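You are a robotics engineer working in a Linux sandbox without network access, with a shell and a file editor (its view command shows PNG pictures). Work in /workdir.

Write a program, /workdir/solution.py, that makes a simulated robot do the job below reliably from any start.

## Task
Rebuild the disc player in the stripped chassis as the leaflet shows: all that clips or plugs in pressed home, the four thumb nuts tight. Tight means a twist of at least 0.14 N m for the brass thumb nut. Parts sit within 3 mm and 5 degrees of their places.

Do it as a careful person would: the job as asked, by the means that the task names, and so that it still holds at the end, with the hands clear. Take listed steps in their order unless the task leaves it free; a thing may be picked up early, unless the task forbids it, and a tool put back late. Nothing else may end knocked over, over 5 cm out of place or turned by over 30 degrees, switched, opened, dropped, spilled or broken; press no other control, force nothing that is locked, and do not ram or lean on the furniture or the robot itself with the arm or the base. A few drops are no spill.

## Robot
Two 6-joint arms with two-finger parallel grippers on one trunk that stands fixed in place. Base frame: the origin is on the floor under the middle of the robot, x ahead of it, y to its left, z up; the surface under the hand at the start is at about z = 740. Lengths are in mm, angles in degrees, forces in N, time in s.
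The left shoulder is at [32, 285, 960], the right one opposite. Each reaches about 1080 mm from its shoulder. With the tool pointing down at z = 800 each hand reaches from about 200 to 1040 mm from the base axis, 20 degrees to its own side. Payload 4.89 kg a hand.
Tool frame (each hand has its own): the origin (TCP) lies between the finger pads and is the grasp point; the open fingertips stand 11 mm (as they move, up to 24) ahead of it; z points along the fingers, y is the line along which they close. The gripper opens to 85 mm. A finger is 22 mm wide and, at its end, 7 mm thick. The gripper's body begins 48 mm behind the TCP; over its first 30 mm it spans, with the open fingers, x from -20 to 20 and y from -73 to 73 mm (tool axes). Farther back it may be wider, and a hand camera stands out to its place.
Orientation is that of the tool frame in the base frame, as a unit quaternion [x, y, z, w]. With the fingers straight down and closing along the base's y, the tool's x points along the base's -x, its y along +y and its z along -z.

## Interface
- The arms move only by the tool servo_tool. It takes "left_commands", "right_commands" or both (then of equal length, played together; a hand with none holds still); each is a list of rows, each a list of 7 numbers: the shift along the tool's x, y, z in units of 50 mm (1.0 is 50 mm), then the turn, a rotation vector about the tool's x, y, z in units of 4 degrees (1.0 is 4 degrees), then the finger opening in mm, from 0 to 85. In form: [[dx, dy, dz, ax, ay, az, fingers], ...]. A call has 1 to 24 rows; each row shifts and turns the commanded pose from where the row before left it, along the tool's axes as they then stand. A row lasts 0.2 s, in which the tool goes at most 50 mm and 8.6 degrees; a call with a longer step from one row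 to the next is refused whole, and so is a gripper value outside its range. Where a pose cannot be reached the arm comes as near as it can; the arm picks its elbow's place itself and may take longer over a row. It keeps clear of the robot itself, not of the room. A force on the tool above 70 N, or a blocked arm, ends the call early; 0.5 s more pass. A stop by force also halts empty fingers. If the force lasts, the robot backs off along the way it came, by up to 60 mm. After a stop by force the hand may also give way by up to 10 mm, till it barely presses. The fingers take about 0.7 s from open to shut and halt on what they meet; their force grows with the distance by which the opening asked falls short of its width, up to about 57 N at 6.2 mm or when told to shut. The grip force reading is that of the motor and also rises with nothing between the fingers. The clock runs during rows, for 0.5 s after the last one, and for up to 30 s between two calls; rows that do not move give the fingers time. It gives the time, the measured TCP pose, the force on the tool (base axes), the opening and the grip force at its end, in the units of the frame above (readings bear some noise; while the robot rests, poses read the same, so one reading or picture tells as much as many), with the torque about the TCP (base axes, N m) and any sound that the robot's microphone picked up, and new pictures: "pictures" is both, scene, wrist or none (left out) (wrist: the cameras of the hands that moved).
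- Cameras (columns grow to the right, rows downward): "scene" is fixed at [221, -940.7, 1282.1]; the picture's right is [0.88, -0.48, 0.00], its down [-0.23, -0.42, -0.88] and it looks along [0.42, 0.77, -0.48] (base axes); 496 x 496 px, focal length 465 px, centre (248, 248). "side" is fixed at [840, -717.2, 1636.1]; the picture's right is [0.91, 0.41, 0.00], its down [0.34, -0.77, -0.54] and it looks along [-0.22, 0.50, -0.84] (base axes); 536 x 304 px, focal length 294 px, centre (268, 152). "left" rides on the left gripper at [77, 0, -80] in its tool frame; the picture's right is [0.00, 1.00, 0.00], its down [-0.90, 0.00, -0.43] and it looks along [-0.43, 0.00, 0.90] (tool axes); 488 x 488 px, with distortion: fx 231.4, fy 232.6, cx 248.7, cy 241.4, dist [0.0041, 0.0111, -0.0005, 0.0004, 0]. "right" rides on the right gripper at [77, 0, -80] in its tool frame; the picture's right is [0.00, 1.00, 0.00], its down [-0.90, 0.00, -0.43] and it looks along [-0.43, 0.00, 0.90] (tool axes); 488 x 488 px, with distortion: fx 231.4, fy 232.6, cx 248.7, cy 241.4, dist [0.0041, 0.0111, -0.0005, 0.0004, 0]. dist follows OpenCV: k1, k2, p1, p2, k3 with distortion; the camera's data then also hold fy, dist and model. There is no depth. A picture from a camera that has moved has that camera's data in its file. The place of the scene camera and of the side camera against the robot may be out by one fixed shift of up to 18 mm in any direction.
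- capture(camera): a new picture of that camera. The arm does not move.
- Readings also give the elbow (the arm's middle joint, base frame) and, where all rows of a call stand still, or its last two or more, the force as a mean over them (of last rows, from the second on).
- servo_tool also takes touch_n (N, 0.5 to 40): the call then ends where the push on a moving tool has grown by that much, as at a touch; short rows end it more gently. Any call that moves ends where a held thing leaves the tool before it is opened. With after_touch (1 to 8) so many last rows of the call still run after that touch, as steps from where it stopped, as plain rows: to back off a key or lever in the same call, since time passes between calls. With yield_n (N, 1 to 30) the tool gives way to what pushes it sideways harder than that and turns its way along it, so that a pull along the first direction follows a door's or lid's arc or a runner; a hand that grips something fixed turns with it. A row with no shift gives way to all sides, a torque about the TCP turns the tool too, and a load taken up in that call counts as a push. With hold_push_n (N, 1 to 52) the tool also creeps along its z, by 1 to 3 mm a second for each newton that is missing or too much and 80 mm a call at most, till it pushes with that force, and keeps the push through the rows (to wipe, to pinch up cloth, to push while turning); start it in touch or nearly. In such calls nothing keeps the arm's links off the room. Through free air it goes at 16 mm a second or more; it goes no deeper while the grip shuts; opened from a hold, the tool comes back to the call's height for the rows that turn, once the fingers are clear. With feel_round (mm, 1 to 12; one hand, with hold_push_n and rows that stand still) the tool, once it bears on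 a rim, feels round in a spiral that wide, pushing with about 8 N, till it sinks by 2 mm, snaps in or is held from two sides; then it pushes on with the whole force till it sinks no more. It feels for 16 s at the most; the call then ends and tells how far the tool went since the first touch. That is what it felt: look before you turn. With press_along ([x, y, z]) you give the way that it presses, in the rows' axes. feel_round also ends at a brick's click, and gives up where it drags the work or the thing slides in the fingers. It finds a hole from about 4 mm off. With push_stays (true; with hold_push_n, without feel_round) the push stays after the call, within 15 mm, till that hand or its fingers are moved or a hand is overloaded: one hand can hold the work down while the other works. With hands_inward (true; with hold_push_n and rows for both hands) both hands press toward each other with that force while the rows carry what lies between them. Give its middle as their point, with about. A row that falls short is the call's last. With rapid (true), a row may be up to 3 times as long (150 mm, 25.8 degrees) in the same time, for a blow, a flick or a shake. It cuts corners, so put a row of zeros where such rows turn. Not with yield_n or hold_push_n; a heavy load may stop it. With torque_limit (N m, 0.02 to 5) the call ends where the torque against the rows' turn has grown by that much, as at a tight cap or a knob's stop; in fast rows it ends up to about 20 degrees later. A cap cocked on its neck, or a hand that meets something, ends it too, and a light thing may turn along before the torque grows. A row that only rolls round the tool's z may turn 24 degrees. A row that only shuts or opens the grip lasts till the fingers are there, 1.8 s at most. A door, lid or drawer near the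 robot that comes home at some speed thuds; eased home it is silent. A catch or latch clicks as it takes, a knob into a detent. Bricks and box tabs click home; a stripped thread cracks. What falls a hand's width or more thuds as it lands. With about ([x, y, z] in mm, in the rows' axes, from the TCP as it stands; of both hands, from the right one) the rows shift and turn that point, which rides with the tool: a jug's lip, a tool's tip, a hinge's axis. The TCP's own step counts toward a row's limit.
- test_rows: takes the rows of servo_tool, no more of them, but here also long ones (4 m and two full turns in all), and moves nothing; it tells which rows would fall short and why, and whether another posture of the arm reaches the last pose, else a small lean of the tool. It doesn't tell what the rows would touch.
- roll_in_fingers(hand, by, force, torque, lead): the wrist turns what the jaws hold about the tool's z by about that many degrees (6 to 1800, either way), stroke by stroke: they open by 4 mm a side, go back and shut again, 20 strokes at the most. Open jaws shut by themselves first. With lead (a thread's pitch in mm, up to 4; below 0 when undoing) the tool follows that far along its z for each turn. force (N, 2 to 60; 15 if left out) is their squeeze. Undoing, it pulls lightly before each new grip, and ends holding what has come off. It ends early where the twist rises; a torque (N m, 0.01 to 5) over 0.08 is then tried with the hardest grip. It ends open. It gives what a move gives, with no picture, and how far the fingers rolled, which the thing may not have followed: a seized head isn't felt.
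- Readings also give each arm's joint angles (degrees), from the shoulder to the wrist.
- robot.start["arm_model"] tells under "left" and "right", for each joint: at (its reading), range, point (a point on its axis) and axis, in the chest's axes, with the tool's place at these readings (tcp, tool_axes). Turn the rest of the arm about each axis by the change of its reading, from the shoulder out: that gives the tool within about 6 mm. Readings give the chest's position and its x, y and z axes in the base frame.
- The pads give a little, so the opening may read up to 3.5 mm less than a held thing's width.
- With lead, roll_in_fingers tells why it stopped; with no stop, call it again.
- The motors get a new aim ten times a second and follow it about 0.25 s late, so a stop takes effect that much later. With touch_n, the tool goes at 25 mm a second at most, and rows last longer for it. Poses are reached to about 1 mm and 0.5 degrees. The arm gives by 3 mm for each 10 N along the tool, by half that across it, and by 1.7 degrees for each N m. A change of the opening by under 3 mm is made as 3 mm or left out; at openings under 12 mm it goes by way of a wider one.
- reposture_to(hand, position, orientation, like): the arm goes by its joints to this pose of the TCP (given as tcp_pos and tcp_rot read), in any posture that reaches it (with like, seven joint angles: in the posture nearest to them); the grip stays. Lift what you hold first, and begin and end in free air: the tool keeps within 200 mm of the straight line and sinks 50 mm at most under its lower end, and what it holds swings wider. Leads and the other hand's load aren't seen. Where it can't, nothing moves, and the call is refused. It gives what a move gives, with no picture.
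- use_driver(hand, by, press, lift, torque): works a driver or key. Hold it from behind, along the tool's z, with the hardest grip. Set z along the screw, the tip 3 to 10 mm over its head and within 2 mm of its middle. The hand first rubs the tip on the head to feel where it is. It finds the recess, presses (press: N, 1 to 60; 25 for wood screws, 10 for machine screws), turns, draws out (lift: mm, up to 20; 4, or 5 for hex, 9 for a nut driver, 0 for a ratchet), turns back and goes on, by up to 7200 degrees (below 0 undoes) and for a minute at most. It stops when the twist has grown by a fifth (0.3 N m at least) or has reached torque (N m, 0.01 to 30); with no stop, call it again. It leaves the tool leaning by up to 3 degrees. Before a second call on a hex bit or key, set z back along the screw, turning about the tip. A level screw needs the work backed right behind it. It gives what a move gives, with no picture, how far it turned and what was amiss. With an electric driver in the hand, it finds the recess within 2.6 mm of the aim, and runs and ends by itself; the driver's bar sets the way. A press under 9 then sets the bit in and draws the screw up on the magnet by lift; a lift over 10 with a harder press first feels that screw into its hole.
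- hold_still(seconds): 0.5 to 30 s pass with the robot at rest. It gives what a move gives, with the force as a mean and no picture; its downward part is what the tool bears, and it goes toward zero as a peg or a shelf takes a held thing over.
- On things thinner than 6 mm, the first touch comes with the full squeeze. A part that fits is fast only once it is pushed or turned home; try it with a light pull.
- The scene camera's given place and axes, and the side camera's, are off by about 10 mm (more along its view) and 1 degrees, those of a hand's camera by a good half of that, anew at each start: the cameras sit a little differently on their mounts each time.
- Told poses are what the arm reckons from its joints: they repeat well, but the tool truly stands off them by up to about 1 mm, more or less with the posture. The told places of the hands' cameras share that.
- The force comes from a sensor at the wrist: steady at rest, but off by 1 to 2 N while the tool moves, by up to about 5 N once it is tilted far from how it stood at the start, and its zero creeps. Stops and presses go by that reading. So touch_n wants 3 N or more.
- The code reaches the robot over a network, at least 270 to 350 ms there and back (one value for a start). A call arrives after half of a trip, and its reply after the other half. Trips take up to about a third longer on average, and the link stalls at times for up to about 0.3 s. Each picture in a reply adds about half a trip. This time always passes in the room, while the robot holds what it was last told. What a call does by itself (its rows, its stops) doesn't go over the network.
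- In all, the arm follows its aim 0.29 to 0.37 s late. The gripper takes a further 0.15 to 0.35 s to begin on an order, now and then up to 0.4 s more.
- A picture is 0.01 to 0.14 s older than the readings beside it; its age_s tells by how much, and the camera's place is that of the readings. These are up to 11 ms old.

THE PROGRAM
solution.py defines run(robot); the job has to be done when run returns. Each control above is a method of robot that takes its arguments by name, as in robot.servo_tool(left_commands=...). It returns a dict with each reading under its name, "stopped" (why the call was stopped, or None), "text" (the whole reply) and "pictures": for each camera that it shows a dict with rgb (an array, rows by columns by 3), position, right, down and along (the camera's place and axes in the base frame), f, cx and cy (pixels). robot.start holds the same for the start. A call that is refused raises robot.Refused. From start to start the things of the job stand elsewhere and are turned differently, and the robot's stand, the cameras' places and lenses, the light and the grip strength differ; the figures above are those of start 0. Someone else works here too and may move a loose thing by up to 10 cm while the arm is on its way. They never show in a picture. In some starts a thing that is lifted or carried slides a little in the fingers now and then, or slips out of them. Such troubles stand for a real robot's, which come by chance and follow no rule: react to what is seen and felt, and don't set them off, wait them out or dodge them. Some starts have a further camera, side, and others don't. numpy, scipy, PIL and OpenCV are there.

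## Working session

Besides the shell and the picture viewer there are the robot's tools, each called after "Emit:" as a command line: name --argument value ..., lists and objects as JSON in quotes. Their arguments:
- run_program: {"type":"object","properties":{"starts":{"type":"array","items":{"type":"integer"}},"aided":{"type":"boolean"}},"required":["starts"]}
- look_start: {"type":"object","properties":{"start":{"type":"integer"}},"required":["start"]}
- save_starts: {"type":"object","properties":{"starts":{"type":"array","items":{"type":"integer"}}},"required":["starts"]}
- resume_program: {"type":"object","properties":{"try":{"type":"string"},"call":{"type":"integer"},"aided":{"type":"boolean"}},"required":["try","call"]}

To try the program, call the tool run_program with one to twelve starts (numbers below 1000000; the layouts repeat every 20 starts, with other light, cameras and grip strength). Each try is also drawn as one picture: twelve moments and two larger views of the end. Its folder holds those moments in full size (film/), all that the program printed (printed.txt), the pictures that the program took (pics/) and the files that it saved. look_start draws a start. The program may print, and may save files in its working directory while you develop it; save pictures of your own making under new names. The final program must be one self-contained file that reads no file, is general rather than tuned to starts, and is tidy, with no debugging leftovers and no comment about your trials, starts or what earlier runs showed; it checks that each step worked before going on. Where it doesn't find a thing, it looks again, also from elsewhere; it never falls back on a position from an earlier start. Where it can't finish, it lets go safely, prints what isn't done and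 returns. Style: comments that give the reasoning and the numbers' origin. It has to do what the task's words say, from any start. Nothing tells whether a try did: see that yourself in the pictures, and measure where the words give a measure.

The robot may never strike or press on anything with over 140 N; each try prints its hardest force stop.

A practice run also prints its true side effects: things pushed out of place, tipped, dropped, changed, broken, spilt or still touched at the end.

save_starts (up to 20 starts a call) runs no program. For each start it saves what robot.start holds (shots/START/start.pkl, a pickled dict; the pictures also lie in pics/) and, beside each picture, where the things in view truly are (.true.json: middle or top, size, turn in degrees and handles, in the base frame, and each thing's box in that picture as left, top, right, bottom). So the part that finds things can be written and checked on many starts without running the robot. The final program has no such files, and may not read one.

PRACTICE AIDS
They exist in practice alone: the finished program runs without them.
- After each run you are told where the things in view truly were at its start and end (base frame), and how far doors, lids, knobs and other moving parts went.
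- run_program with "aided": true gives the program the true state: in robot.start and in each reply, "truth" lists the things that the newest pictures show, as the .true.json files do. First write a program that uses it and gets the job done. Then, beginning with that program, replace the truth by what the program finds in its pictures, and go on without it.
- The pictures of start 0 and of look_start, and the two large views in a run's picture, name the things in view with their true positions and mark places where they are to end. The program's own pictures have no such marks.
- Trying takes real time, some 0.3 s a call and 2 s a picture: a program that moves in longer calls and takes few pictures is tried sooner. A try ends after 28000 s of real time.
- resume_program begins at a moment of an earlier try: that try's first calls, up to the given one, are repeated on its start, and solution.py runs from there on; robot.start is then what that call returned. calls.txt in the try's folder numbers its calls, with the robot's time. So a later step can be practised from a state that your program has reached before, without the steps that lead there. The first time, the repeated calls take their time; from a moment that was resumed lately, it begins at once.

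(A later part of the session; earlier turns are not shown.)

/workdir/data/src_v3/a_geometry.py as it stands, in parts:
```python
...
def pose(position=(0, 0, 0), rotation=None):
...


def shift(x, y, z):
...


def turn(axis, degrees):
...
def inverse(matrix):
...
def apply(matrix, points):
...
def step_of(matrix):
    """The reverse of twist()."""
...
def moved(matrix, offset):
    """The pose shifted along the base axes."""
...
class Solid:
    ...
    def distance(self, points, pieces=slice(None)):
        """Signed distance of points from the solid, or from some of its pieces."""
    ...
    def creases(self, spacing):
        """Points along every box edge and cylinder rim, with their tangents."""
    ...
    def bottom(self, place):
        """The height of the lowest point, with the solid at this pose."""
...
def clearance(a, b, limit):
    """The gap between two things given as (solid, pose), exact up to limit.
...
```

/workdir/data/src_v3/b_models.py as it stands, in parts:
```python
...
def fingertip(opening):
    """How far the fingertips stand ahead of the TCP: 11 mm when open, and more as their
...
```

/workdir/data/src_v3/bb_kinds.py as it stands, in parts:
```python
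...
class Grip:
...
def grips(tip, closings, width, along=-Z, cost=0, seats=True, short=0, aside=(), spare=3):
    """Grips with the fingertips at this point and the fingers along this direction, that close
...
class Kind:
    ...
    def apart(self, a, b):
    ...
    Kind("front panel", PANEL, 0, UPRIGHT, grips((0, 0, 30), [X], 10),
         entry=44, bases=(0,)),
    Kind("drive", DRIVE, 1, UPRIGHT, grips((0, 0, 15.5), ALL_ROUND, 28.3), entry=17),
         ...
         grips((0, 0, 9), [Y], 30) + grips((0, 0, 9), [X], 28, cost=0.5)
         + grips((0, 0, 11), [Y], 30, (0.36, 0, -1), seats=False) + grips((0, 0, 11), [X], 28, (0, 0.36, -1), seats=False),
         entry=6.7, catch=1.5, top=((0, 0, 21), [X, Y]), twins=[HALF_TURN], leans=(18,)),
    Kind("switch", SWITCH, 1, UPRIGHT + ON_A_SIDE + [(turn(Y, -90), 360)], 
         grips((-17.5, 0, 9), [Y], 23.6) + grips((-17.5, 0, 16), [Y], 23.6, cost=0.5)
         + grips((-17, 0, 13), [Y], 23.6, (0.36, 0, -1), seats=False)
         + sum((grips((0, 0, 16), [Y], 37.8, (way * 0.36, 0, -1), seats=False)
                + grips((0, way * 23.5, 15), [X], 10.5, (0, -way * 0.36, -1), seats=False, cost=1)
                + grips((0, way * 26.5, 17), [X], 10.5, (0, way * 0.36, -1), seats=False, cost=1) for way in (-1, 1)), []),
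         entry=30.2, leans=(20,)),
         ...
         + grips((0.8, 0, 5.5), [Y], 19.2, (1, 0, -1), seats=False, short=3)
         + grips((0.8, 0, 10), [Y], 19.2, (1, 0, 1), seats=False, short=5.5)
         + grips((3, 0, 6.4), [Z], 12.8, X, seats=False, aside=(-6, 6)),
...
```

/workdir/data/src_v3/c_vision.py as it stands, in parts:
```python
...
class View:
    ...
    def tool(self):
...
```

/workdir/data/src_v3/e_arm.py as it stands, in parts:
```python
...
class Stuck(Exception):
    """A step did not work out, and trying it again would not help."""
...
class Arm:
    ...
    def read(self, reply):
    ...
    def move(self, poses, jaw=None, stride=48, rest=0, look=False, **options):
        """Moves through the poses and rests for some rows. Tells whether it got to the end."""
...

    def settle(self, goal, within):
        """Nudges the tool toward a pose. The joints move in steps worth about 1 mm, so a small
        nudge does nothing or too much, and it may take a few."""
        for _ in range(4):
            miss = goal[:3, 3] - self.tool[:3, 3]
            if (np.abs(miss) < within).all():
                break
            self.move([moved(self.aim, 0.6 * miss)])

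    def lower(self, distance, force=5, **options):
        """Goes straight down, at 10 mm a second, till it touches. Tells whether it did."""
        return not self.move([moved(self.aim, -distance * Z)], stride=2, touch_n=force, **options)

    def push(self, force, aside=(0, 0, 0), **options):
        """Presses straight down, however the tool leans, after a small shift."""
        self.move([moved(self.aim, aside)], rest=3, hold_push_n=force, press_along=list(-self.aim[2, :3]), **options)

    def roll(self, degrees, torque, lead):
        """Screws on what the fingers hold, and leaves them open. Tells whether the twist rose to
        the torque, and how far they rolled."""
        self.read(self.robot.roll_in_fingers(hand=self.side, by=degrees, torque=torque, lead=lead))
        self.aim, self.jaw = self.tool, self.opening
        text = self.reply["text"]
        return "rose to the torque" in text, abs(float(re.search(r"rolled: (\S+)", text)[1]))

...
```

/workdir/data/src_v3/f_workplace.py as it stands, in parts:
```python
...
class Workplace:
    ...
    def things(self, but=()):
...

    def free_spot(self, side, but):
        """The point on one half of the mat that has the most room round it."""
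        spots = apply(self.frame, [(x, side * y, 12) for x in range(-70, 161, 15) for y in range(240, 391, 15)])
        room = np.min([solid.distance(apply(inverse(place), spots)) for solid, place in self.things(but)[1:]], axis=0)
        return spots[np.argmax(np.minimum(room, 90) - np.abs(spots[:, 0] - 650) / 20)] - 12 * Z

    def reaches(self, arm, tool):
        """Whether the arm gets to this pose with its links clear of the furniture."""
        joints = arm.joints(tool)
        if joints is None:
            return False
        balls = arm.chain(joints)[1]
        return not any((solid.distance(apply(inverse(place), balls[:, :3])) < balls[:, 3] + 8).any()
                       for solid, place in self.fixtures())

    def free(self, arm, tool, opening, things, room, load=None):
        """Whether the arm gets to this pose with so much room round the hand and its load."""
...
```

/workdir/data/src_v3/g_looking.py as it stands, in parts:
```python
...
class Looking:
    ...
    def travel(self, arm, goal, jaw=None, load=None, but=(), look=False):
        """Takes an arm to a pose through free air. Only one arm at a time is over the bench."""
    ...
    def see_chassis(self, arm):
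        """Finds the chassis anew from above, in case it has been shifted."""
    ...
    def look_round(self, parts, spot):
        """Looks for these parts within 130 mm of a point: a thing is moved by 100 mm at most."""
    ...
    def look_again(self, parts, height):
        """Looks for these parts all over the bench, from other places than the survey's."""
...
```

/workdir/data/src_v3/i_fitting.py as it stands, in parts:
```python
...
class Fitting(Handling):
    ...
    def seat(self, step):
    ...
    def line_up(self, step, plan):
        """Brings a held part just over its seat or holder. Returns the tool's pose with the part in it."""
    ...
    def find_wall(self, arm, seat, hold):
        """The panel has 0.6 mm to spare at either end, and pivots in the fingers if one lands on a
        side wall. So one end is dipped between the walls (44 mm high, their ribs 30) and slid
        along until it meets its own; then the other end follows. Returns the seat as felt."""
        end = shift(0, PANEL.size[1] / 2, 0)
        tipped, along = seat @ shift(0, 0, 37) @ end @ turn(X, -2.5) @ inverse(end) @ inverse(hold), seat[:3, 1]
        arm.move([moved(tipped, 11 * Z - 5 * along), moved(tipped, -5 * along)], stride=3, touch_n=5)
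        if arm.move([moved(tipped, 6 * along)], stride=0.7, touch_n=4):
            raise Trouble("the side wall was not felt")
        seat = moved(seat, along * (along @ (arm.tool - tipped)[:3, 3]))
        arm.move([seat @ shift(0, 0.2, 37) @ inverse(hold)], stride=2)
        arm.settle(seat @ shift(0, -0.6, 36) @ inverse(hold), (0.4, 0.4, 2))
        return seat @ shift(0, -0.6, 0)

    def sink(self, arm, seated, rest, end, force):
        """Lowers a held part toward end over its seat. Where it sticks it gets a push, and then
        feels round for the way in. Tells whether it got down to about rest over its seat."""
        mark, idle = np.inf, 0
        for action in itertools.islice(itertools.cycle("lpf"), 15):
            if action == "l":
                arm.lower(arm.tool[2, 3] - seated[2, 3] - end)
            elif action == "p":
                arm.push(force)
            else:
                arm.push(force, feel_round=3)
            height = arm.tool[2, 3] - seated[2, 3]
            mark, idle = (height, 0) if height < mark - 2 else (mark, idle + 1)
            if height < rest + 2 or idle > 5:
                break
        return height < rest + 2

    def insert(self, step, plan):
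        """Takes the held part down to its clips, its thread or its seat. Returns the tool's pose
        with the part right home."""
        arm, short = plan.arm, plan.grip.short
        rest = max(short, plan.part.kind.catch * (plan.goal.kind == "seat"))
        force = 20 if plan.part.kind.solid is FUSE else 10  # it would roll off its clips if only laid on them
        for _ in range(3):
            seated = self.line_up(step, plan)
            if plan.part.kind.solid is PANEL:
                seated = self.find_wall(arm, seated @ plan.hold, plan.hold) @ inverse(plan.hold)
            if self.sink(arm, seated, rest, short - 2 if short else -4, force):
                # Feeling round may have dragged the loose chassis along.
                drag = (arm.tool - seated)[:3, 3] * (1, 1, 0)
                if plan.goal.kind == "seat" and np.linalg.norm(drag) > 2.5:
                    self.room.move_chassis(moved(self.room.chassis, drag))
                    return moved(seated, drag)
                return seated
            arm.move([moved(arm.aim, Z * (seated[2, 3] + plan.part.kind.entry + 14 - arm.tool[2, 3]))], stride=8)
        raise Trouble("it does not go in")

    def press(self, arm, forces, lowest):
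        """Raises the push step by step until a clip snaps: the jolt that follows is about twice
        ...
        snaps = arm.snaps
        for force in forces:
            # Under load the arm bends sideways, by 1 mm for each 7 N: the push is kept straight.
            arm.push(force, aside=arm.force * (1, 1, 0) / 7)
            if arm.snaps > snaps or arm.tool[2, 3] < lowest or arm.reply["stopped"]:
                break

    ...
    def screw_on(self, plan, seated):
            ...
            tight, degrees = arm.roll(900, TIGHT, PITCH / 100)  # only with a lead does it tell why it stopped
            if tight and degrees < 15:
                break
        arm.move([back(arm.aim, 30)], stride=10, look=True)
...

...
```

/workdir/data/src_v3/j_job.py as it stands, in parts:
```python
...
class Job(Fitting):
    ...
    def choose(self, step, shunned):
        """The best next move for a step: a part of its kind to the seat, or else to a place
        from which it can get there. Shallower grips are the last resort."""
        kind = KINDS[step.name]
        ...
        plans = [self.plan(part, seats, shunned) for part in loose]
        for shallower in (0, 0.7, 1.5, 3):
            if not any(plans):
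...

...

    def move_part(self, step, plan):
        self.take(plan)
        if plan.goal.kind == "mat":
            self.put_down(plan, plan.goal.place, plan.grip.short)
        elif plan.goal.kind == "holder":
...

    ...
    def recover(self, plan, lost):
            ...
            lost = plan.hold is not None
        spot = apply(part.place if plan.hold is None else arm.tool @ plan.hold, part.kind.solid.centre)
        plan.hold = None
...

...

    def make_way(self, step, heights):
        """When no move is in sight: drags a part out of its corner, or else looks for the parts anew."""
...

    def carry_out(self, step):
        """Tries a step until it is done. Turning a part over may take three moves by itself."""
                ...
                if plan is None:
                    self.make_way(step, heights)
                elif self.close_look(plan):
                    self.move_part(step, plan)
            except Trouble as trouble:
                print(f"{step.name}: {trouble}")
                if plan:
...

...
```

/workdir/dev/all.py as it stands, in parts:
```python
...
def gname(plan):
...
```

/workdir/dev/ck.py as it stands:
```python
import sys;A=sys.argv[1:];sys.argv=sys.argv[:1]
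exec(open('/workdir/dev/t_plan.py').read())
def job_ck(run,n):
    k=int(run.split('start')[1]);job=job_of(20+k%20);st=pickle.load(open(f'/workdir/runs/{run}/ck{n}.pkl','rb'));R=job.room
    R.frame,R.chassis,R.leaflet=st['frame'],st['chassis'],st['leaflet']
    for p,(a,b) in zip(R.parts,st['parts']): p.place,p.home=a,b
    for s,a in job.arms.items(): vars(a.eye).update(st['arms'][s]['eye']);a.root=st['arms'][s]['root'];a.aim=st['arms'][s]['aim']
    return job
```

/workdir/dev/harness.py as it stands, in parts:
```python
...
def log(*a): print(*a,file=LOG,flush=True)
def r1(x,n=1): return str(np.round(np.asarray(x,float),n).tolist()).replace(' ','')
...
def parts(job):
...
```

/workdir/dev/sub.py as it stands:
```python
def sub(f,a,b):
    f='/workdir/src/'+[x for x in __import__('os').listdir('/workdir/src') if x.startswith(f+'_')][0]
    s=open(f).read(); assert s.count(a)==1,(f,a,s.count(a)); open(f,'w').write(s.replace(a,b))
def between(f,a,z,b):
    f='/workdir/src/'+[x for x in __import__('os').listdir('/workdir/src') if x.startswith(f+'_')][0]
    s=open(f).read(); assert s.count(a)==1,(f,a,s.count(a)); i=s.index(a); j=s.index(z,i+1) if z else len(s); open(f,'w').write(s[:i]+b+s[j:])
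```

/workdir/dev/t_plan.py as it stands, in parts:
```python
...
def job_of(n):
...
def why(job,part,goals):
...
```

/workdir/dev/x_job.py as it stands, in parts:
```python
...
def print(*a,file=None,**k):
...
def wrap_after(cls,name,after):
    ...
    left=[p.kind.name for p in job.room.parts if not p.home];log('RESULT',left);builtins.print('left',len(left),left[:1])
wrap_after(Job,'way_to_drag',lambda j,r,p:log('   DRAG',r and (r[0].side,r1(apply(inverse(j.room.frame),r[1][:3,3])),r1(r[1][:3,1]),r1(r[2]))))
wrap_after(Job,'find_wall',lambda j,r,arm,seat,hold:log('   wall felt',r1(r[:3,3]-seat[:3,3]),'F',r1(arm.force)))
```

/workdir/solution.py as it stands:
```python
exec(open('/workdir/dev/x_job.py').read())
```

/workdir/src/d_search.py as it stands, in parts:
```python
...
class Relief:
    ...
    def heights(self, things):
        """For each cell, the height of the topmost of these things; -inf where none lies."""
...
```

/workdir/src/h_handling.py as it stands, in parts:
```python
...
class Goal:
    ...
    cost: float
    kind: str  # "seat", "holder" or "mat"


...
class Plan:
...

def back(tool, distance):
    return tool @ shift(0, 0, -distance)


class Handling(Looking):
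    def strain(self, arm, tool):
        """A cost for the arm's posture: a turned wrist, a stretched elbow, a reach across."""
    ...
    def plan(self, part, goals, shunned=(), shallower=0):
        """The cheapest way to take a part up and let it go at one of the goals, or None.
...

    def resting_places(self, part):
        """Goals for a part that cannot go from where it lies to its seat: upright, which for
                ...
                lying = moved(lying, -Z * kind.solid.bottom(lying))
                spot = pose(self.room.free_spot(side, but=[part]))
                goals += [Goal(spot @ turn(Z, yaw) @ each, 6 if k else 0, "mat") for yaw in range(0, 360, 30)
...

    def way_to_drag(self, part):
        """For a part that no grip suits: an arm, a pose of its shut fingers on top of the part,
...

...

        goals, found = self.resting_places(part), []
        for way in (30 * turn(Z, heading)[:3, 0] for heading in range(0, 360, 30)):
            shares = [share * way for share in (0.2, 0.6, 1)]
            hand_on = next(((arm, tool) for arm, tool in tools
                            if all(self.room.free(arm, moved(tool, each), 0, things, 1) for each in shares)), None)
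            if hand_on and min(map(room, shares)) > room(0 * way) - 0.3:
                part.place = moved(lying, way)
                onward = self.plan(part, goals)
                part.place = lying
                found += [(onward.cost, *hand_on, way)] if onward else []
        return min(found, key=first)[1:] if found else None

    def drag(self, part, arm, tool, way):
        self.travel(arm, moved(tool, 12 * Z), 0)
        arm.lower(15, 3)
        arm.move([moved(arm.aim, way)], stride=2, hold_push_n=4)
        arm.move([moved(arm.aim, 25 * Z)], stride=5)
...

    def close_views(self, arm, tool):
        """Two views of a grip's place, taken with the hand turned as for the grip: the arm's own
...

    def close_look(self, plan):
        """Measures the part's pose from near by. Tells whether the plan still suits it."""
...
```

```bash
cd /workdir && for k in 2 4 6 8 10; do W=200 python dev/pn.py $k 033_start6{0,1,2,3,6,7} | sed 's/C([^)]*) //g' ; done
```

```text
60 t62.2 SUNKT[0.2,-0.1,0.7] p62.0 seen0.3
61 t62.2 SUNKT[-0.5,-0.1,0.4] p62.1 seen0.2
62 t61.9 SUNKT[0.5,0.1,-0.5] p61.8 seen-0.2
63 t62.8 SUNKT[-0.5,0.0,-0.4] p62.6 seen0.3
66 t63.0 SUNKT[0.5,-0.5,-0.8] p63.0 seen0.2
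67 t63.5 SUNKT[-0.2,-0.2,-0.1] p63.3 seen-0.1
60 SUNKT[-0.6,0.7,1.8] t85.2 SUNKT[0.0,0.1,4.3] p84.6 p84.4 p83.5 p79.9!
61 SUNKT[-2.8,0.3,0.4] t85.1 SUNKT[0.4,-0.2,5.0] p82.6 p82.5 p82.2 p78.2!
62 SUNKT[-0.2,0.1,-1.7] SUNKF[2.7,0.7,6.9] SUNKT[0.7,0.3,0.7] SUNKT[-0.6,-0.1,0.5] t84.1 SUNKT[0.6,0.2,4.5] p83.9 p83.9 p83.0 p82.6 p78.7!
63 SUNKT[0.0,0.1,-1.0] t84.7 SUNKT[0.2,-0.1,4.7] p83.6 p82.4 p79.5!
66 SUNKT[-0.8,1.1,1.3] t83.3 SUNKT[0.4,0.3,4.9] p82.9 p82.1 p81.7 p77.8!
67 SUNKT[-0.2,-0.5,1.1] t84.6 SUNKT[0.3,0.4,5.1] p83.8 p83.1 p82.8 p82.4 p78.6!
60 t42.0 SUNKT[-0.0,0.1,0.0] p42.0 seen-0.3
61 t72.2 p72.2 f42.2 SUNKT[-1.5,-0.4,-0.4] p42.2 seen-0.0
62 t71.1 p54.3 f42.0 SUNKT[0.3,-0.5,-0.6] p41.9 seen0.0
63 t70.9 p60.7 f41.8 SUNKT[0.1,-0.6,-0.9] p41.7 seen-0.4
66 t73.2 p60.7 f44.7 SUNKT[-0.7,-0.2,1.1] p44.6 seen-0.5
67 t71.8 p54.6 f42.6 SUNKT[-0.5,0.5,-0.2] p42.6 seen-0.7
60 t70.8 p66.2 f41.1 SUNKT[-0.3,0.7,-0.2] p41.0 seen0.4
61 t42.5 SUNKT[0.1,0.3,-0.1] p42.5 seen-0.2
62 t72.7 p72.7 f61.6 t61.6 p61.6 f42.8 SUNKT[-0.7,0.1,-0.2] p42.8 seen0.2
63 t72.0 p71.7 f42.1 SUNKT[0.1,0.7,-0.9] p42.1 seen-0.1
66 t71.6 p71.4 f61.2 t61.2 p56.7 f42.0 SUNKT[0.8,-1.0,-2.5] p42.0 seen-0.0
67 t71.4 p71.4 f60.2 t60.2 p60.2 f41.4 SUNKT[0.5,-0.2,-2.2] p41.3 seen-0.4
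60 t71.8 p69.1 f65.0 SUNKT[-0.9,0.9,-0.5] p64.8 seen-0.4
61 t66.0 SUNKT[0.4,-0.2,-0.2] p66.0 seen-0.4
62 t66.9 SUNKT[-0.1,-0.1,-0.2] p66.9 seen-0.5
63 t66.0 SUNKT[0.2,-0.2,-0.7] p65.8 seen-0.3
66 t67.6 SUNKT[-0.4,-0.3,-0.1] p67.2 seen-0.3
67 t65.9 SUNKT[0.1,-0.6,-0.6] p65.9 seen-0.5
```

```bash
cd /workdir && python - <<'E'
exec(open('dev/sub.py').read())
sub('i','''            elif action == "p":
                arm.push(force)
''','''            elif action == "p" or not idle:
                arm.push(force)
''')
sub('i','''            # Under load the arm bends sideways, by 1 mm for each 7 N: the push is kept straight.
            arm.push(force, aside=arm.force * (1, 1, 0) / 7)
''','''            arm.push(force)
''')
between('e','    def push(','    def roll(','''    def push(self, force, **options):
        """Presses straight down, however the tool leans. Under load the arm bends sideways, by
        1 mm for each 7 N, so it first gives way to what is left of that from the last push."""
        aside = self.force * (1, 1, 0) / 7 * self.bent
        self.move([moved(self.aim, aside)], rest=3, hold_push_n=force, press_along=list(-self.aim[2, :3]), **options)

''')
between('i','        arm, short = plan.arm, plan.grip.short\n        rest','                # Feeling round may','''        arm, kind, short = plan.arm, plan.part.kind, plan.grip.short
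        force = 20 if kind.solid is FUSE else 10  # it would roll off its clips if only laid on them
        for _ in range(3):
            seated = self.line_up(step, plan)
            # Fingers that cannot follow stop at the same height however deep they hold the part.
            deeper = max(0, (seated @ plan.hold @ plan.grip.tool - seated)[2, 3])
            rest = max(short and short + deeper, kind.catch * (plan.goal.kind == "seat"))
            if kind.solid is PANEL:  # once well between its ribs, it is safe to let go
                seated, rest = self.find_wall(arm, seated @ plan.hold, plan.hold) @ inverse(plan.hold), 5
            if self.sink(arm, seated, rest, short - 2 if short else -4, force):
''')
sub('bb','''         entry=44, bases=(0,)),''','''         entry=44, top=((0, 0, 46), [X, Y]), bases=(0,)),''')
between('e','    def settle(','    def lower(','''    def settle(self, goal, within, yaw=None):
        """Nudges the tool toward a pose, and if a tolerance is given, its yaw as well. The joints
        move in steps worth about 1 mm, so a small nudge does nothing or too much, and it may take a few."""
        for _ in range(4):
            miss = goal[:3, 3] - self.tool[:3, 3]
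            degrees = step_of(goal @ inverse(self.tool))[5] if yaw else 0
            if (np.abs(miss) < within).all() and abs(degrees) <= (yaw or 0):
                break
            self.move([pose(self.aim[:3, 3] + 0.6 * miss, (turn(Z, 0.6 * degrees) @ self.aim)[:3, :3])])

''')
sub('i','(0.4, 0.4, 2))\n        return seat','(0.4, 0.4, 2), yaw=0.12)\n        return seat')
sub('i','''            if tight and degrees < 15:
                break''','''            if degrees < 15:
                break''')
# resting places on several spots
between('f','    def free_spot(','    def reaches(','''    def free_spot(self, side, but, rank=0):
        """The point on one half of the mat that has the most room round it; with a rank, the
        next best ones that lie elsewhere."""
        spots = apply(self.frame, [(x, side * y, 12) for x in range(-70, 161, 15) for y in range(240, 391, 15)])
        room = np.min([solid.distance(apply(inverse(place), spots)) for solid, place in self.things(but)[1:]], axis=0)
        merit = np.minimum(room, 90) - np.abs(spots[:, 0] - 650) / 20
        for _ in range(rank):
            merit[np.linalg.norm(spots - spots[merit.argmax()], axis=1) < 70] = -np.inf
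        return spots[merit.argmax()] - 12 * Z

''')
sub('h','def resting_places(self, part):','def resting_places(self, part, rank=0):')
sub('h','pose(self.room.free_spot(side, but=[part]))','pose(self.room.free_spot(side, [part], rank))')
between('j','        for shallower in (0, 0.7','    def move_part(','''        for shallower, rank in itertools.product((0, 0.7, 1.5, 3), range(3)):
            if not any(plans):
                plans = [self.way_round(part, self.resting_places(part, rank), seats, shunned, shallower)
                         for part in loose]
        return min(filter(None, plans), key=lambda plan: plan.cost, default=None)

    def way_round(self, part, goals, seats, *conditions):
        """The best move to one of these resting places from which the part can go on to its
        seat, at once or by way of a better resting place. None if there is none."""
        lying = part.place
        while plan := self.plan(part, goals, *conditions):
            goal, part.place = plan.goal, plan.goal.place
            better = [each for each in goals if each.cost < goal.cost]
            onward = self.plan(part, seats) or self.way_round(part, better, seats)
            part.place = lying
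            if onward:
                break
            goals = [each for each in goals if max(part.kind.apart(each.place, goal.place)) > 1]
        return plan

''')
sub('j','''                    self.make_way(step, heights)
                elif self.close_look(plan):''','''                    self.make_way(step, heights)
                    continue
                if plan.part.kind.solid is PANEL:  # its far ends need the chassis's yaw to 0.2 degrees
                    self.see_chassis(plan.arm)
                if self.close_look(plan):''')
E
cat > /tmp/a.py <<'E'
exec(open('/workdir/dev/ck.py').read())
job=job_ck('033_start64',221);R=job.room;F=inverse(R.frame)
for step in STEPS[8:10]:
  for _ in range(4):
    t=time.time();pl=job.choose(step,());print(pl and (round(pl.cost,1),gname(pl),pl.goal.kind,pl.goal.cost,apply(F@pl.goal.place,DAMPER.centre).round()),round(time.time()-t,1))
    pl.part.place=pl.goal.place
    if pl.goal.kind=='seat': pl.part.home=True;break
E
python /tmp/a.py; (python dev/t_plan.py $(seq 20 29) > /tmp/p1.txt & python dev/t_plan.py $(seq 30 39) > /tmp/p2.txt; wait; cat /tmp/p1.txt /tmp/p2.txt)
```

```text
(np.float64(7.6), '8', 'mat', 6, array([125., 360.,   8.])) 1.8
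(np.float64(4.5), '7', 'mat', 0, array([125., 360.,   6.])) 1.6
(np.float64(0.9), '0', 'seat', 0, array([-47.,  63.,  22.])) 0.5
(np.float64(9.0), '6', 'mat', 6, array([125., 390.,   8.])) 0.8
(np.float64(2.5), '7', 'mat', 0, array([125., 390.,   6.])) 0.7
(np.float64(1.0), '0', 'seat', 0, array([-47., -49.,  22.])) 0.5
0 10s  tune:r1h3.9>r0s3.7 damp:l8m7.6>l7m2.4>l0s1.0 disp:r2m6.9>r1s3.0
1 9s  fuse:l5m1.9>l0s2.3 tune:r1h4.7>r0s2.0 nut:r3m1.7>r0s1.0 disp:r1s4.1
2 11s  tune:r1h2.9>r0s2.0 disp:r1s4.3
3 10s  tune:r1h3.5>r0s2.0 damp:l15m8.7>l7m2.8>l0s1.0 disp:r1s3.0
4 14s  swit:l3m1.4>l0s2.4 tune:r1h2.7>r0s2.0 damp:l8m7.6>l7m2.5>l0s0.9 damp:l11m8.1>l7m2.8>l0s1.0 disp:r1s3.5
5 10s  tune:r1h3.2>r0s2.0 disp:r2m7.0>r1s3.0
6 9s  tune:r1h3.6>r0s2.0 damp:l7m3.0>l0s0.9 damp:l7m3.5>l0s1.0
7 10s  fuse:l8m4.3>l0s2.3 tune:r1h3.4>r0s2.0 disp:r2m7.3>r1s3.0
8 9s  swit:l4m2.2>l0s1.4 fuse:l2s3.4 tune:r1h3.3>r0s2.0 nut:r1m0.8>r0s1.0 disp:r1s4.3
9 11s  damp:l4m1.4>l0s0.9 damp:l8m7.6>l7m3.3>l0s1.0 disp:r1s3.8
10 9s  tune:r1h3.4>r0s2.0 damp:l8m7.6>l7m2.8>l0s1.0 brid:r13m1.1>r0s1.5 disp:r2m7.2>r1s3.0
11 13s  damp:l8m7.5>l7m3.0>l0s0.9 damp:l6m9.1>l7m2.6>l0s1.0 disp:r1s4.1
12 9s  tune:r1h3.8>r0s2.0 disp:r2m7.1>r1s3.0
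13 8s  cool:r2m1.3>r0s1.0 disp:r1s4.4
14 11s  swit:l2m1.3>l0s2.4 tune:r1h3.4>r0s2.0
15 9s  tune:r1h3.7>r0s3.6
16 9s  fuse:NONE[219,215,-5]z[0.0,0.0,1.0] tune:r1h2.7>r0s3.6
17 9s  tune:r1h2.7>r0s2.0 damp:l8m7.4>l7m2.5>l0s1.0 disp:r1s3.4
18 10s  tune:r1h3.3>r0s2.0 damp:l11m8.1>l7m2.8>l0s1.0 disp:r1s3.9
19 9s  tune:r1h3.1>r0s2.0 disp:r1s3.7
```

```bash
cd /workdir && python - <<'E'
exec(open('dev/sub.py').read())
sub('e','aside = self.force * (1, 1, 0) / 7 * self.bent','aside = self.force * (1, 1, 0) / 7 * (self.bent and "feel_round" not in options)')
E
cat > dev/t_drop.py <<'E'
import sys;A=sys.argv[1:];sys.argv=sys.argv[:1]
exec(open('/workdir/dev/t_plan.py').read())
names={id(v):k for k,v in list(globals().items()) if isinstance(v,Solid)}
tot=bad=dr=0
for n in map(int,A):
    job=job_of(n);R=job.room;F=inverse(R.frame);rng=np.random.default_rng(n)
    for k,step in enumerate(STEPS):
        part=next(p for p in R.parts if p.kind.name==step.name and not p.home);K=part.kind;S=K.solid;a=apply(part.place,S.centre);b=apply(job.seat(step),S.centre)
        others=[p for p in R.parts if p.kind is K and not p.home and p is not part]
        for rep in range(2 if S.extent<75 else 0):
            for _ in range(30):
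                c=a+(b-a)*rng.uniform(0.1,1)+rng.normal(size=3)*(15,15,0);rest=K.rests[rng.integers(len(K.rests)) if rng.random()<.4 else 0][0]
                if S in(TUNER,DISPLAY): rest=K.rests[1+rng.integers(2)][0]
                p=pose(c)@turn(Z,rng.uniform(0,360))@rest@pose(-S.centre);p=moved(p,Z*(R.frame[2,3]-S.bottom(p)));things=R.things([part])
                h=80
                while h>-9 and (g:=min(clearance((S,moved(p,h*Z)),t,10) for t in things))>0.3: h-=max(g-.2,.2)
                if min(abs(h-d) for d in (-8,0)+DECKS)<1.5: break
            else: continue
            part.place=moved(p,h*Z)
            for o in others: o.home=True
            t=time.time();plan=job.choose(step,());how=None if plan else job.way_to_drag(part);tot+=1;dr+=bool(how)
            if not plan and not how:
                bad+=1;near=sorted((round(clearance((S,moved(part.place,2*Z)),t,25)),names[id(t[0])]) for t in things[1:])[:2]
                print(n,k,K.name,apply(F@part.place,S.centre).round().astype(int),'z',(F@part.place)[:3,2].round(1),near,f'{time.time()-t:.0f}s',flush=True)
            for o in others: o.home=False
        part.place=job.seat(step);part.home=True
print('total',tot,'drag',dr,'bad',bad)
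E
export OMP_NUM_THREADS=1; (timeout 560 python dev/t_drop.py 20 22 24 26 28 > /tmp/p1.txt 2>&1 & timeout 560 python dev/t_drop.py 30 31 33 35 37 > /tmp/p2.txt 2>&1; wait; cat /tmp/p1.txt /tmp/p2.txt)
```

```text
20 5 cooler [  71 -253   14] z [ 0.1  1.  -0. ] [(25, 'BRIDGE'), (25, 'CHASSIS')] 1s
20 12 thumb nut [  87 -192    7] z [-0. -0. -1.] [(2, 'CHASSIS'), (17, 'DECODER')] 1s
20 14 thumb nut [-66 -93  22] z [-0. -0. -1.] [(2, 'CHASSIS'), (4, 'DECODER')] 15s
22 2 switch [ 92 350  19] z [-1.   0.1 -0. ] [(25, 'BRIDGE'), (25, 'CHASSIS')] 1s
22 14 thumb nut [ -27 -370    7] z [ 0. -0. -1.] [(25, 'BRIDGE'), (25, 'CHASSIS')] 1s
22 16 display [  41 -221    5] z [-0.5  0.9 -0. ] [(2, 'CHASSIS'), (16, 'DECODER')] 1s
22 16 display [  21 -240    5] z [-0.3 -0.9  0. ] [(25, 'BRIDGE'), (25, 'CHASSIS')] 1s
24 11 thumb nut [  23 -311    7] z [ 0.  0. -1.] [(25, 'BRIDGE'), (25, 'CHASSIS')] 1s
24 16 display [  20 -274    5] z [-0.2 -1.  -0. ] [(9, 'HOLDERS'), (25, 'BRIDGE')] 1s
26 2 switch [161 336  19] z [-0.9  0.3 -0. ] [(14, 'HOLDERS'), (25, 'BRIDGE')] 1s
26 5 cooler [  -5 -261   14] z [-0.9  0.5 -0. ] [(25, 'BRIDGE'), (25, 'CHASSIS')] 1s
26 13 thumb nut [-38  46  42] z [-0. -0. -1.] [(2, 'DRIVE'), (8, 'CHASSIS')] 9s
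26 16 display [ -10 -214    5] z [-0.3 -1.   0. ] [(2, 'CHASSIS'), (15, 'DECODER')] 2s
26 16 display [ 124 -357    5] z [ 0.1 -1.   0. ] [(1, 'HOLDERS'), (25, 'BRIDGE')] 1s
28 5 cooler [ -33 -146   48] z [ 1.  -0.1  0. ] [(2, 'DECODER'), (6, 'CHASSIS')] 1s
28 5 cooler [  31 -223   14] z [ 0.3  0.9 -0. ] [(25, 'BRIDGE'), (25, 'CHASSIS')] 1s
28 16 display [  -9 -209    5] z [ 0.2 -1.   0. ] [(1, 'CHASSIS'), (14, 'DECODER')] 2s
total 150 drag 4 bad 17
30 16 display [  90 -242    5] z [ 1.  -0.2  0. ] [(10, 'CHASSIS'), (13, 'HOLDERS')] 1s
30 16 display [ 106 -212    5] z [-0.9  0.5 -0. ] [(2, 'CHASSIS'), (25, 'BRIDGE')] 1s
31 2 switch [106 221  19] z [0.5 0.9 0. ] [(24, 'CHASSIS'), (25, 'BRIDGE')] 1s
31 16 display [ 151 -369    5] z [0.2 1.  0. ] [(15, 'HOLDERS'), (25, 'BRIDGE')] 1s
33 2 switch [125 143  19] z [ 0.8 -0.6 -0. ] [(7, 'CHASSIS'), (11, 'HOLDERS')] 5s
33 4 tuner [  48 -145   40] z [-1.  -0.2 -0. ] [(1, 'DECODER'), (5, 'CHASSIS')] 4s
33 13 thumb nut [ -62 -262    7] z [ 0.  0. -1.] [(25, 'BRIDGE'), (25, 'CHASSIS')] 1s
33 16 display [ -14 -244    5] z [-0.4 -0.9 -0. ] [(25, 'BRIDGE'), (25, 'CHASSIS')] 1s
33 16 display [  65 -284    5] z [ 0.2 -1.  -0. ] [(7, 'HOLDERS'), (25, 'BRIDGE')] 1s
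35 2 switch [ 98 340  19] z [ 0.8 -0.6  0. ] [(25, 'BRIDGE'), (25, 'CHASSIS')] 1s
35 11 thumb nut [  52 -329    7] z [ 0. -0. -1.] [(10, 'HOLDERS'), (25, 'BRIDGE')] 1s
35 12 thumb nut [ -36 -326    7] z [ 0. -0. -1.] [(25, 'BRIDGE'), (25, 'CHASSIS')] 1s
35 16 display [  57 -254    5] z [0.4 0.9 0. ] [(19, 'HOLDERS'), (25, 'BRIDGE')] 1s
35 16 display [  56 -273    5] z [0.6 0.8 0. ] [(2, 'HOLDERS'), (25, 'BRIDGE')] 1s
37 4 tuner [  17 -212    6] z [1.  0.3 0. ] [(4, 'CHASSIS'), (17, 'DECODER')] 2s
37 5 cooler [  57 -245   14] z [1.  0.1 0. ] [(25, 'BRIDGE'), (25, 'CHASSIS')] 1s
37 11 thumb nut [  31 -325    7] z [ 0. -0. -1.] [(25, 'BRIDGE'), (25, 'CHASSIS')] 1s
37 12 thumb nut [   6 -292    7] z [ 0. -0. -1.] [(25, 'BRIDGE'), (25, 'CHASSIS')] 1s
37 16 display [ 136 -283    5] z [ 0.  1. -0.] [(9, 'HOLDERS'), (25, 'BRIDGE')] 1s
total 149 drag 5 bad 19
```

```bash
cd /workdir && cat > dev/t_open.py <<'E'
# every rest of every kind, at several yaws on a free piece of mat
import sys;A=sys.argv[1:];sys.argv=sys.argv[:1]
exec(open('/workdir/dev/t_plan.py').read())
n=int(A[0]);job=job_of(n);R=job.room;F=inverse(R.frame)
for k,step in enumerate(STEPS):
    part=next(p for p in R.parts if p.kind.name==step.name and not p.home);K=part.kind;S=K.solid
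    if k in (map(int,A[1:]) if A[1:] else (2,3,4,5,9,14,15,16)):
        spot=R.free_spot(K.side,[part])
        for r,(rest,per) in enumerate(K.rests):
            out=[]
            for yaw in range(10,max(per,11),60):
                p=pose(spot)@turn(Z,yaw)@rest@pose(-S.centre);p0=part.place=moved(p,Z*(R.frame[2,3]-S.bottom(p)));ch=[]
                for _ in range(4):
                    pl=job.choose(step,())
                    if not pl: ch.append('NONE');break
                    ch.append(gname(pl));part.place=pl.goal.place
                    if pl.goal.kind=='seat': break
                out.append('>'.join(ch))
                if 'NONE' in ch and os.environ.get('W') and sum('NONE' in o for o in out)==1: why(job,part,job.resting_places(part))
            print(K.name,apply(F,spot).round()[:2],'rest',r,out,flush=True)
    part.place=job.seat(step);part.home=True
E
W=1 python dev/t_open.py 22 2>&1 | cut -c1-220
```

```text
switch [110. 270.] rest 0 ['0', '0', '0', '0', '0', '0']
switch [110. 270.] rest 1 ['NONE', 'NONE', 'NONE', 'NONE', 'NONE', 'NONE']
switch [110. 270.] rest 2 ['NONE', 'NONE', 'NONE', 'NONE', 'NONE', 'NONE']
switch [110. 270.] rest 3 ['NONE', 'NONE', 'NONE', 'NONE', 'NONE', 'NONE']
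fuse [110. 270.] rest 0 ['0', '0', '0']
tuner [ -70. -285.] rest 0 ['0', '0', '0', '0', '0', '0']
tuner [ -70. -285.] rest 1 ['3>0', '3>0', '3>0', '2>3>0', '3>0', '3>0']
tuner [ -70. -285.] rest 2 ['4>1>0', '1>0', '1>0', '1>0', '1>0', '1>0']
cooler [ -70. -285.] rest 0 ['0', '0', '0']
cooler [ -70. -285.] rest 1 ['NONE', 'NONE', 'NONE', 'NONE', 'NONE', 'NONE']
damper [125. 390.] rest 0 ['0']
damper [125. 390.] rest 1 ['7>0', '7>0', '7>0']
thumb nut [   5. -390.] rest 0 ['0']
    grip 4 {'GROUND-4': 44, 'reach': 4} False -> {'ok': 136, 'reach': 70, 'SWITCH-14': 5, 'PANEL-14': 5}
thumb nut [   5. -390.] rest 1 ['NONE']
thumb nut [   5. -390.] rest 2 ['3>0', '3>0', '3>0', '3>0', '3>0', '3>0']
clamp bridge [   5. -390.] rest 0 ['0', '0', '0']
display [   5. -390.] rest 0 ['0', '0', '0', '0', '0', '0']
display [   5. -390.] rest 1 ['1', '1', '1', '1', '1', '1']
display [   5. -390.] rest 2 ['NONE', 'NONE', 'NONE', 'NONE', 'NONE', 'NONE']
```

```bash
cd /workdir && python - <<'E'
exec(open('dev/sub.py').read())
sub('bb','grips((0.8, 0, 10), [Y], 19.2, (1, 0, 1), seats=False, short=5.5)','grips((5, 0, 5.2), [Y], 19.2, (1, 0, 1), seats=False, short=3.5)')
sub('bb','''grips((0, 0, 11), [X], 28, (0, 0.36, -1), seats=False),''','''grips((0, 0, 11), [X], 28, (0, 0.36, -1), seats=False)
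         + grips((3, 0, 11.5), [Y], 30, (1, 0, -1), seats=False, cost=1),''')
sub('bb','''         + grips((-17, 0, 13), [Y], 23.6, (0.36, 0, -1), seats=False)
''','''         + grips((-17, 0, 13), [Y], 23.6, (0.36, 0, -1), seats=False)
         + grips((-4, 0, 10), [Y], 37.8, (-1, 0, -1), seats=False, cost=1)
''')
sub('bb','''                + grips((0, way * 26.5, 17)''','''                + grips((0, way * 13, 24), [X], 10.5, (0, -way, -1), seats=False, cost=2)
                + grips((0, way * 26.5, 17)''')
between('h','        goals, found = self.resting_places(part), []','    def drag(','''        goals, found = self.resting_places(part), []
        for length, heading in itertools.product((30, 70, 120), range(0, 360, 30)):
            if found and not heading:
                break
            shares = [each * turn(Z, heading)[:3, 0] for each in np.linspace(6, length, length // 10)]
            if min(map(room, shares)) < room(0 * X) - 0.3:
                continue
            hand_on = next(((arm, tool) for arm, tool in tools
                            if all(self.room.free(arm, moved(tool, each), 0, things, 1) for each in shares)), None)
            part.place = moved(lying, shares[-1])
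            onward = hand_on and self.plan(part, goals)
            part.place = lying
            found += [(onward.cost, *hand_on, shares[-1])] if onward else []
        return min(found, key=first)[1:] if found else None

''')
E
python dev/t_open.py 22 2 5 14 | cut -c1-200
cat > /tmp/a.py <<'E'
exec(open('/workdir/dev/ck.py').read())
job=job_ck('033_start70',124);R=job.room;F=inverse(R.frame);p=R.parts[3];print((F@p.place).round(2)[:3])
why(job,p,job.resting_places(p));t=time.time();h=job.way_to_drag(p);print(h and ((F@h[1]).round(1)[:3],h[2]),time.time()-t)
E
python /tmp/a.py | cut -c1-150
```

```text
switch [110. 270.] rest 0 ['0', '0', '0', '0', '0', '0']
switch [110. 270.] rest 1 ['10>0', 'NONE', '10>0', 'NONE', '10>0', '10>0']
switch [110. 270.] rest 2 ['NONE', '6>0', '6>0', '6>0', 'NONE', '6>0']
switch [110. 270.] rest 3 ['3>0', 'NONE', '3-0.7>0', '3>0', '3>0', '3>0']
cooler [ -70. -285.] rest 0 ['0', '0', '0']
cooler [ -70. -285.] rest 1 ['4>0', 'NONE', '4>0', 'NONE', '4>0', '4>0']
thumb nut [   5. -390.] rest 0 ['0']
thumb nut [   5. -390.] rest 1 ['4>3>0']
thumb nut [   5. -390.] rest 2 ['3>0', '3>0', '3>0', '3>0', '3>0', '3>0']
[[  0.56  -0.83   0.04  -9.54]
 [  0.83   0.56  -0.03 202.68]
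 [ -0.     0.05   1.     2.47]]
    grip 0 {'CHASSIS-7': 8, 'GROUND-5': 6, 'GROUND-26': 4, 'MAINS-10': 4, 'MAINS-9': 4} False -> {'reach': 26, 'ok': 22}
    grip 1 {'DRIVE-3': 7, 'CHASSIS-7': 6, 'MAINS-10': 5, 'GROUND-5': 5, 'MAINS-12': 3} False -> {'reach': 26, 'ok': 22}
    grip 2 {'DRIVE-3': 7, 'CHASSIS-7': 6, 'MAINS-10': 5, 'GROUND-5': 4, 'GROUND-27': 2} False -> {'reach': 26, 'ok': 22}
    grip 3 {'CHASSIS-8': 4, 'CHASSIS-7': 4, 'GROUND-5': 4, 'DRIVE-3': 3, 'MAINS-10': 3} False -> {'reach': 26, 'ok': 22}
    grip 4 {'CHASSIS-8': 8, 'GROUND-5': 8, 'MAINS-7': 4, 'CHASSIS-4': 4, 'DRIVE-10': 4} False -> {'reach': 26, 'ok': 22}
    grip 5 {'GROUND-5': 8, 'CHASSIS-8': 6, 'CHASSIS-7': 4, 'reach': 4, 'MAINS-5': 2} False -> {'reach': 26, 'ok': 22}
    grip 6 {'GROUND-5': 8, 'CHASSIS-8': 6, 'reach': 4, 'MAINS-10': 2, 'MAINS-5': 2} False -> {'reach': 26, 'ok': 22}
    grip 7 {'CHASSIS-8': 6, 'GROUND-5': 6, 'reach': 4, 'MAINS-5': 2, 'DRIVE-5': 2} False -> {'reach': 26, 'ok': 22}
    grip 8 {'GROUND-5': 6, 'CHASSIS-7': 4, 'CHASSIS-8': 4, 'reach': 4, 'MAINS-5': 2} False -> {'reach': 26, 'ok': 22}
    grip 9 {'GROUND-5': 8, 'CHASSIS-8': 6, 'DRIVE-10': 4, 'CHASSIS-10': 3, 'MAINS-17': 2} False -> {'reach': 26, 'ok': 22}
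None 3.0144965648651123
```

```bash
cd /workdir && cat > /tmp/a.py <<'E'
exec(open('/workdir/dev/ck.py').read())
job=job_ck('033_start70',124);R=job.room;F=inverse(R.frame);p=R.parts[3];names={id(v):k for k,v in list(globals().items()) if isinstance(v,Solid)}
things=R.things([p]);arm=job.arms[1];print((F@R.chassis)[:3,3],(F@R.parts[10].place)[:3,3])
for yaw in (90,270):
  for dx in (0,-60,60,120,-120):
    tool=shift(*(p.place[:2,3]+(dx,0)),p.place[2,3]+3+fingertip(0))@turn(Z,yaw)@DOWN
    print(yaw,dx,round(job.strain(arm,tool),1),R.reaches(arm,tool),sorted((round(gap(tool,0,[t],9),1),names[id(t[0])]) for t in things)[:3],sorted((round(clearance((FUSE,moved(p.place,(dx,0,2))),t,9),1),names[id(t[0])]) for t in things)[:2])
E
python /tmp/a.py | sed 's/np.float64//g' | cut -c1-200
```

```text
[-3.17 -0.33 -0.33] [-29.38 284.88  -1.39]
90 0 0.6 True [((3.2), 'DRIVE'), ((5.5), 'GROUND'), ((7.5), 'CHASSIS')] [((0.7), 'GROUND'), ((2.8), 'DRIVE')]
90 -60 0.6 True [((3.2), 'DRIVE'), ((5.5), 'GROUND'), ((7.6), 'CHASSIS')] [((0.7), 'GROUND'), ((2.8), 'DRIVE')]
90 60 0.6 True [((5.4), 'GROUND'), ((6.0), 'DRIVE'), ((7.3), 'CHASSIS')] [((0.7), 'GROUND'), ((2.8), 'DRIVE')]
90 120 0.6 True [((5.4), 'GROUND'), ((7.3), 'CHASSIS'), (9, 'BRIDGE')] [((0.7), 'GROUND'), (9, 'BRIDGE')]
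90 -120 0.7 True [((3.1), 'DAMPER'), ((7.7), 'CHASSIS'), (9, 'BRIDGE')] [((-0.5), 'DAMPER'), ((1.6), 'GROUND')]
270 0 0.3 True [((3.2), 'DRIVE'), ((5.5), 'GROUND'), ((7.5), 'CHASSIS')] [((0.7), 'GROUND'), ((2.8), 'DRIVE')]
270 -60 0.3 True [((3.2), 'DRIVE'), ((5.5), 'GROUND'), ((7.6), 'CHASSIS')] [((0.7), 'GROUND'), ((2.8), 'DRIVE')]
270 60 0.4 True [((5.4), 'GROUND'), ((6.0), 'DRIVE'), ((7.3), 'CHASSIS')] [((0.7), 'GROUND'), ((2.8), 'DRIVE')]
270 120 0.4 True [((5.4), 'GROUND'), ((7.3), 'CHASSIS'), (9, 'BRIDGE')] [((0.7), 'GROUND'), (9, 'BRIDGE')]
270 -120 0.3 True [((3.1), 'DAMPER'), ((7.7), 'CHASSIS'), (9, 'BRIDGE')] [((-0.5), 'DAMPER'), ((1.6), 'GROUND')]
```

```bash
cd /workdir && python - <<'E'
exec(open('dev/sub.py').read())
between('h','    def way_to_drag(','    def close_views(','''    def plan_drag(self, part):
        """For a part that no grip suits: a plan to drag it under the tips of the shut fingers to
        where it can be gripped, or at least has more room. None if there is none."""
        solid, lying, things = part.kind.solid, part.place, self.room.things(but=[part])
        middle, top = apply(lying, solid.centre), apply(lying, solid.creases(1)[0])[:, 2].max()
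        lengthwise = lying[:3, solid.size.argmax()] * solid.size.max()
        tools = [shift(*(middle + share * lengthwise)[:2], top + fingertip(0)) @ turn(Z, yaw) @ DOWN @ shift(aside, 0, 0)
                 for aside in (0, -7, 7) for share in (0, -0.25, 0.25) for yaw in range(0, 360, 15)]
        tools = [(arm, tool) for tool in tools for arm in self.arms.values()
                 if self.strain(arm, tool) < 4 and self.room.free(arm, tool, 0, things, 1.5)]

        def room(way, things, limit):  # lifted a little, or the ground under it would count
            return min(clearance((solid, moved(lying, way + 2 * Z)), thing, limit) for thing in things)

        goals, plans, far_fetched = self.resting_places(part), [], 100
        for length, heading in itertools.product((30, 70, 120), range(0, 360, 30)):
            if not heading and any(plan.cost < far_fetched for plan in plans):
                break
            ways = [each * turn(Z, heading)[:3, 0] for each in np.linspace(6, length, length // 10)]
            if min(room(way, things, 0) for way in ways) < room(0, things, 0) - 0.3:
                continue
            arm, tool = next(((arm, tool) for arm, tool in tools
                              if all(self.room.free(arm, moved(tool, way), 0, things, 1) for way in ways)), (None, None))
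            goal = Goal(moved(lying, ways[-1]), 0, "drag")
            part.place = goal.place
            onward = arm and self.plan(part, goals)
            part.place = lying
            gain = room(ways[-1], things[1:], 40) - room(0, things[1:], 40)
            if onward or (arm and gain > 3):
                grip = Grip(inverse(lying) @ tool, 0, 0, False, 0, 0)
                plans.append(Plan(onward.cost if onward else 2 * far_fetched - gain, part, arm, grip, lying, 0, goal))
        return cheapest(plans)

    def drag(self, plan):
        """Presses with 4 N: the rubber tips then grip a part better than the bench does."""
        arm, way = plan.arm, (plan.goal.place - plan.start)[:3, 3] * (1, 1, 0)
        self.travel(arm, moved(plan.start @ plan.grip.tool, 12 * Z), 0)
        arm.lower(15, 3)
        arm.move([moved(arm.aim, way)], stride=2, hold_push_n=4)
        arm.move([moved(arm.aim, 25 * Z)], stride=5)
        plan.part.place = None
        self.look_round([plan.part], plan.start[:3, 3] + way / 2)

''')
sub('h','''"seat", "holder" or "mat"''','''"seat", "holder", "mat" or "drag"''')
sub('h','''def back(tool, distance):''','''def cheapest(plans):
    return min(filter(None, plans), key=lambda plan: plan.cost, default=None)


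def back(tool, distance):''')
sub('j','''        return min(filter(None, plans), key=lambda plan: plan.cost, default=None)
''','''        return cheapest(plans) or cheapest(map(self.plan_drag, loose))
''')
sub('j','Shallower grips are the last resort.','Shallower grips and dragging are the last resorts.')
sub('j','''    def move_part(self, step, plan):
''','''    def move_part(self, step, plan):
        if plan.goal.kind == "drag":
            return self.drag(plan)
''')
between('j','    def make_way(','    def carry_out(','''    def look_anew(self, step, heights):
        """When no move is in sight: looks for the step's parts all over, from the next of these heights."""
        if not heights:
            raise Stuck("it was not found, or cannot be taken as it lies")
        wanted = [part for part in self.room.parts if part.kind.name == step.name and not part.home]
        for part in wanted:
            part.place = None
        self.look_again(wanted, heights.pop(0))

''')
sub('j','self.make_way(step, heights)','self.look_anew(step, heights)')
sub('j','''apply(part.place if plan.hold is None else arm.tool @ plan.hold, part.kind.solid.centre)''','''arm.tool[:3, 3] if plan.hold is not None or part.place is None else part.place[:3, 3]''')
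s=open('dev/x_job.py').read();i=s.index("wrap_after(Job,'way_to_drag'");j=s.index('\n',i);open('dev/x_job.py','w').write(s[:i]+"wrap_after(Job,'plan_drag',lambda j,r,p:log('   DRAG',r and r1((r.goal.place-r.start)[:3,3])))"+s[j:])
s=open('dev/t_drop.py').read();open('dev/t_drop.py','w').write(s.replace("how=None if plan else job.way_to_drag(part)","how=plan and plan.goal.kind=='drag'"))
E
grep -n -A3 "def gname" dev/*.py
cat > /tmp/a.py <<'E'
exec(open('/workdir/dev/ck.py').read())
for run,ck in (('033_start70',124),('028_start56',103)):
  job=job_ck(run,ck);R=job.room;F=inverse(R.frame);step=STEPS[3]
  for _ in range(5):
    t=time.time();pl=job.choose(step,());print(pl and (round(pl.cost,1),gname(pl),pl.goal.kind,apply(F@pl.goal.place,FUSE.centre).round()),round(time.time()-t,1))
    pl.part.place=pl.goal.place
    if pl.goal.kind=='seat': pl.part.home=True;break
E
python /tmp/a.py
```

```text
dev/all.py:4:def gname(plan):
dev/all.py-5-    for d in(0,0.7,1.5,3):
dev/all.py-6-        for k,g in enumerate(plan.part.kind.grips):
dev/all.py-7-            if np.allclose(back(g.tool,d),plan.grip.tool) and g.width==plan.grip.width: return str(k//2)+(f'-{d}' if d else '')
(np.float64(178.8), None, 'drag', array([110., 202.,   2.])) 6.4
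(np.float64(7.7), '8-0.7', 'mat', array([125., 375.,   3.])) 1.9
(np.float64(2.4), '0', 'seat', array([-35., 138.,  33.])) 0.2
(np.float64(2.1), None, 'drag', array([236., 239.,  -4.])) 2.0
(np.float64(3.2), '0', 'seat', array([-31., 137.,  34.])) 0.2
```

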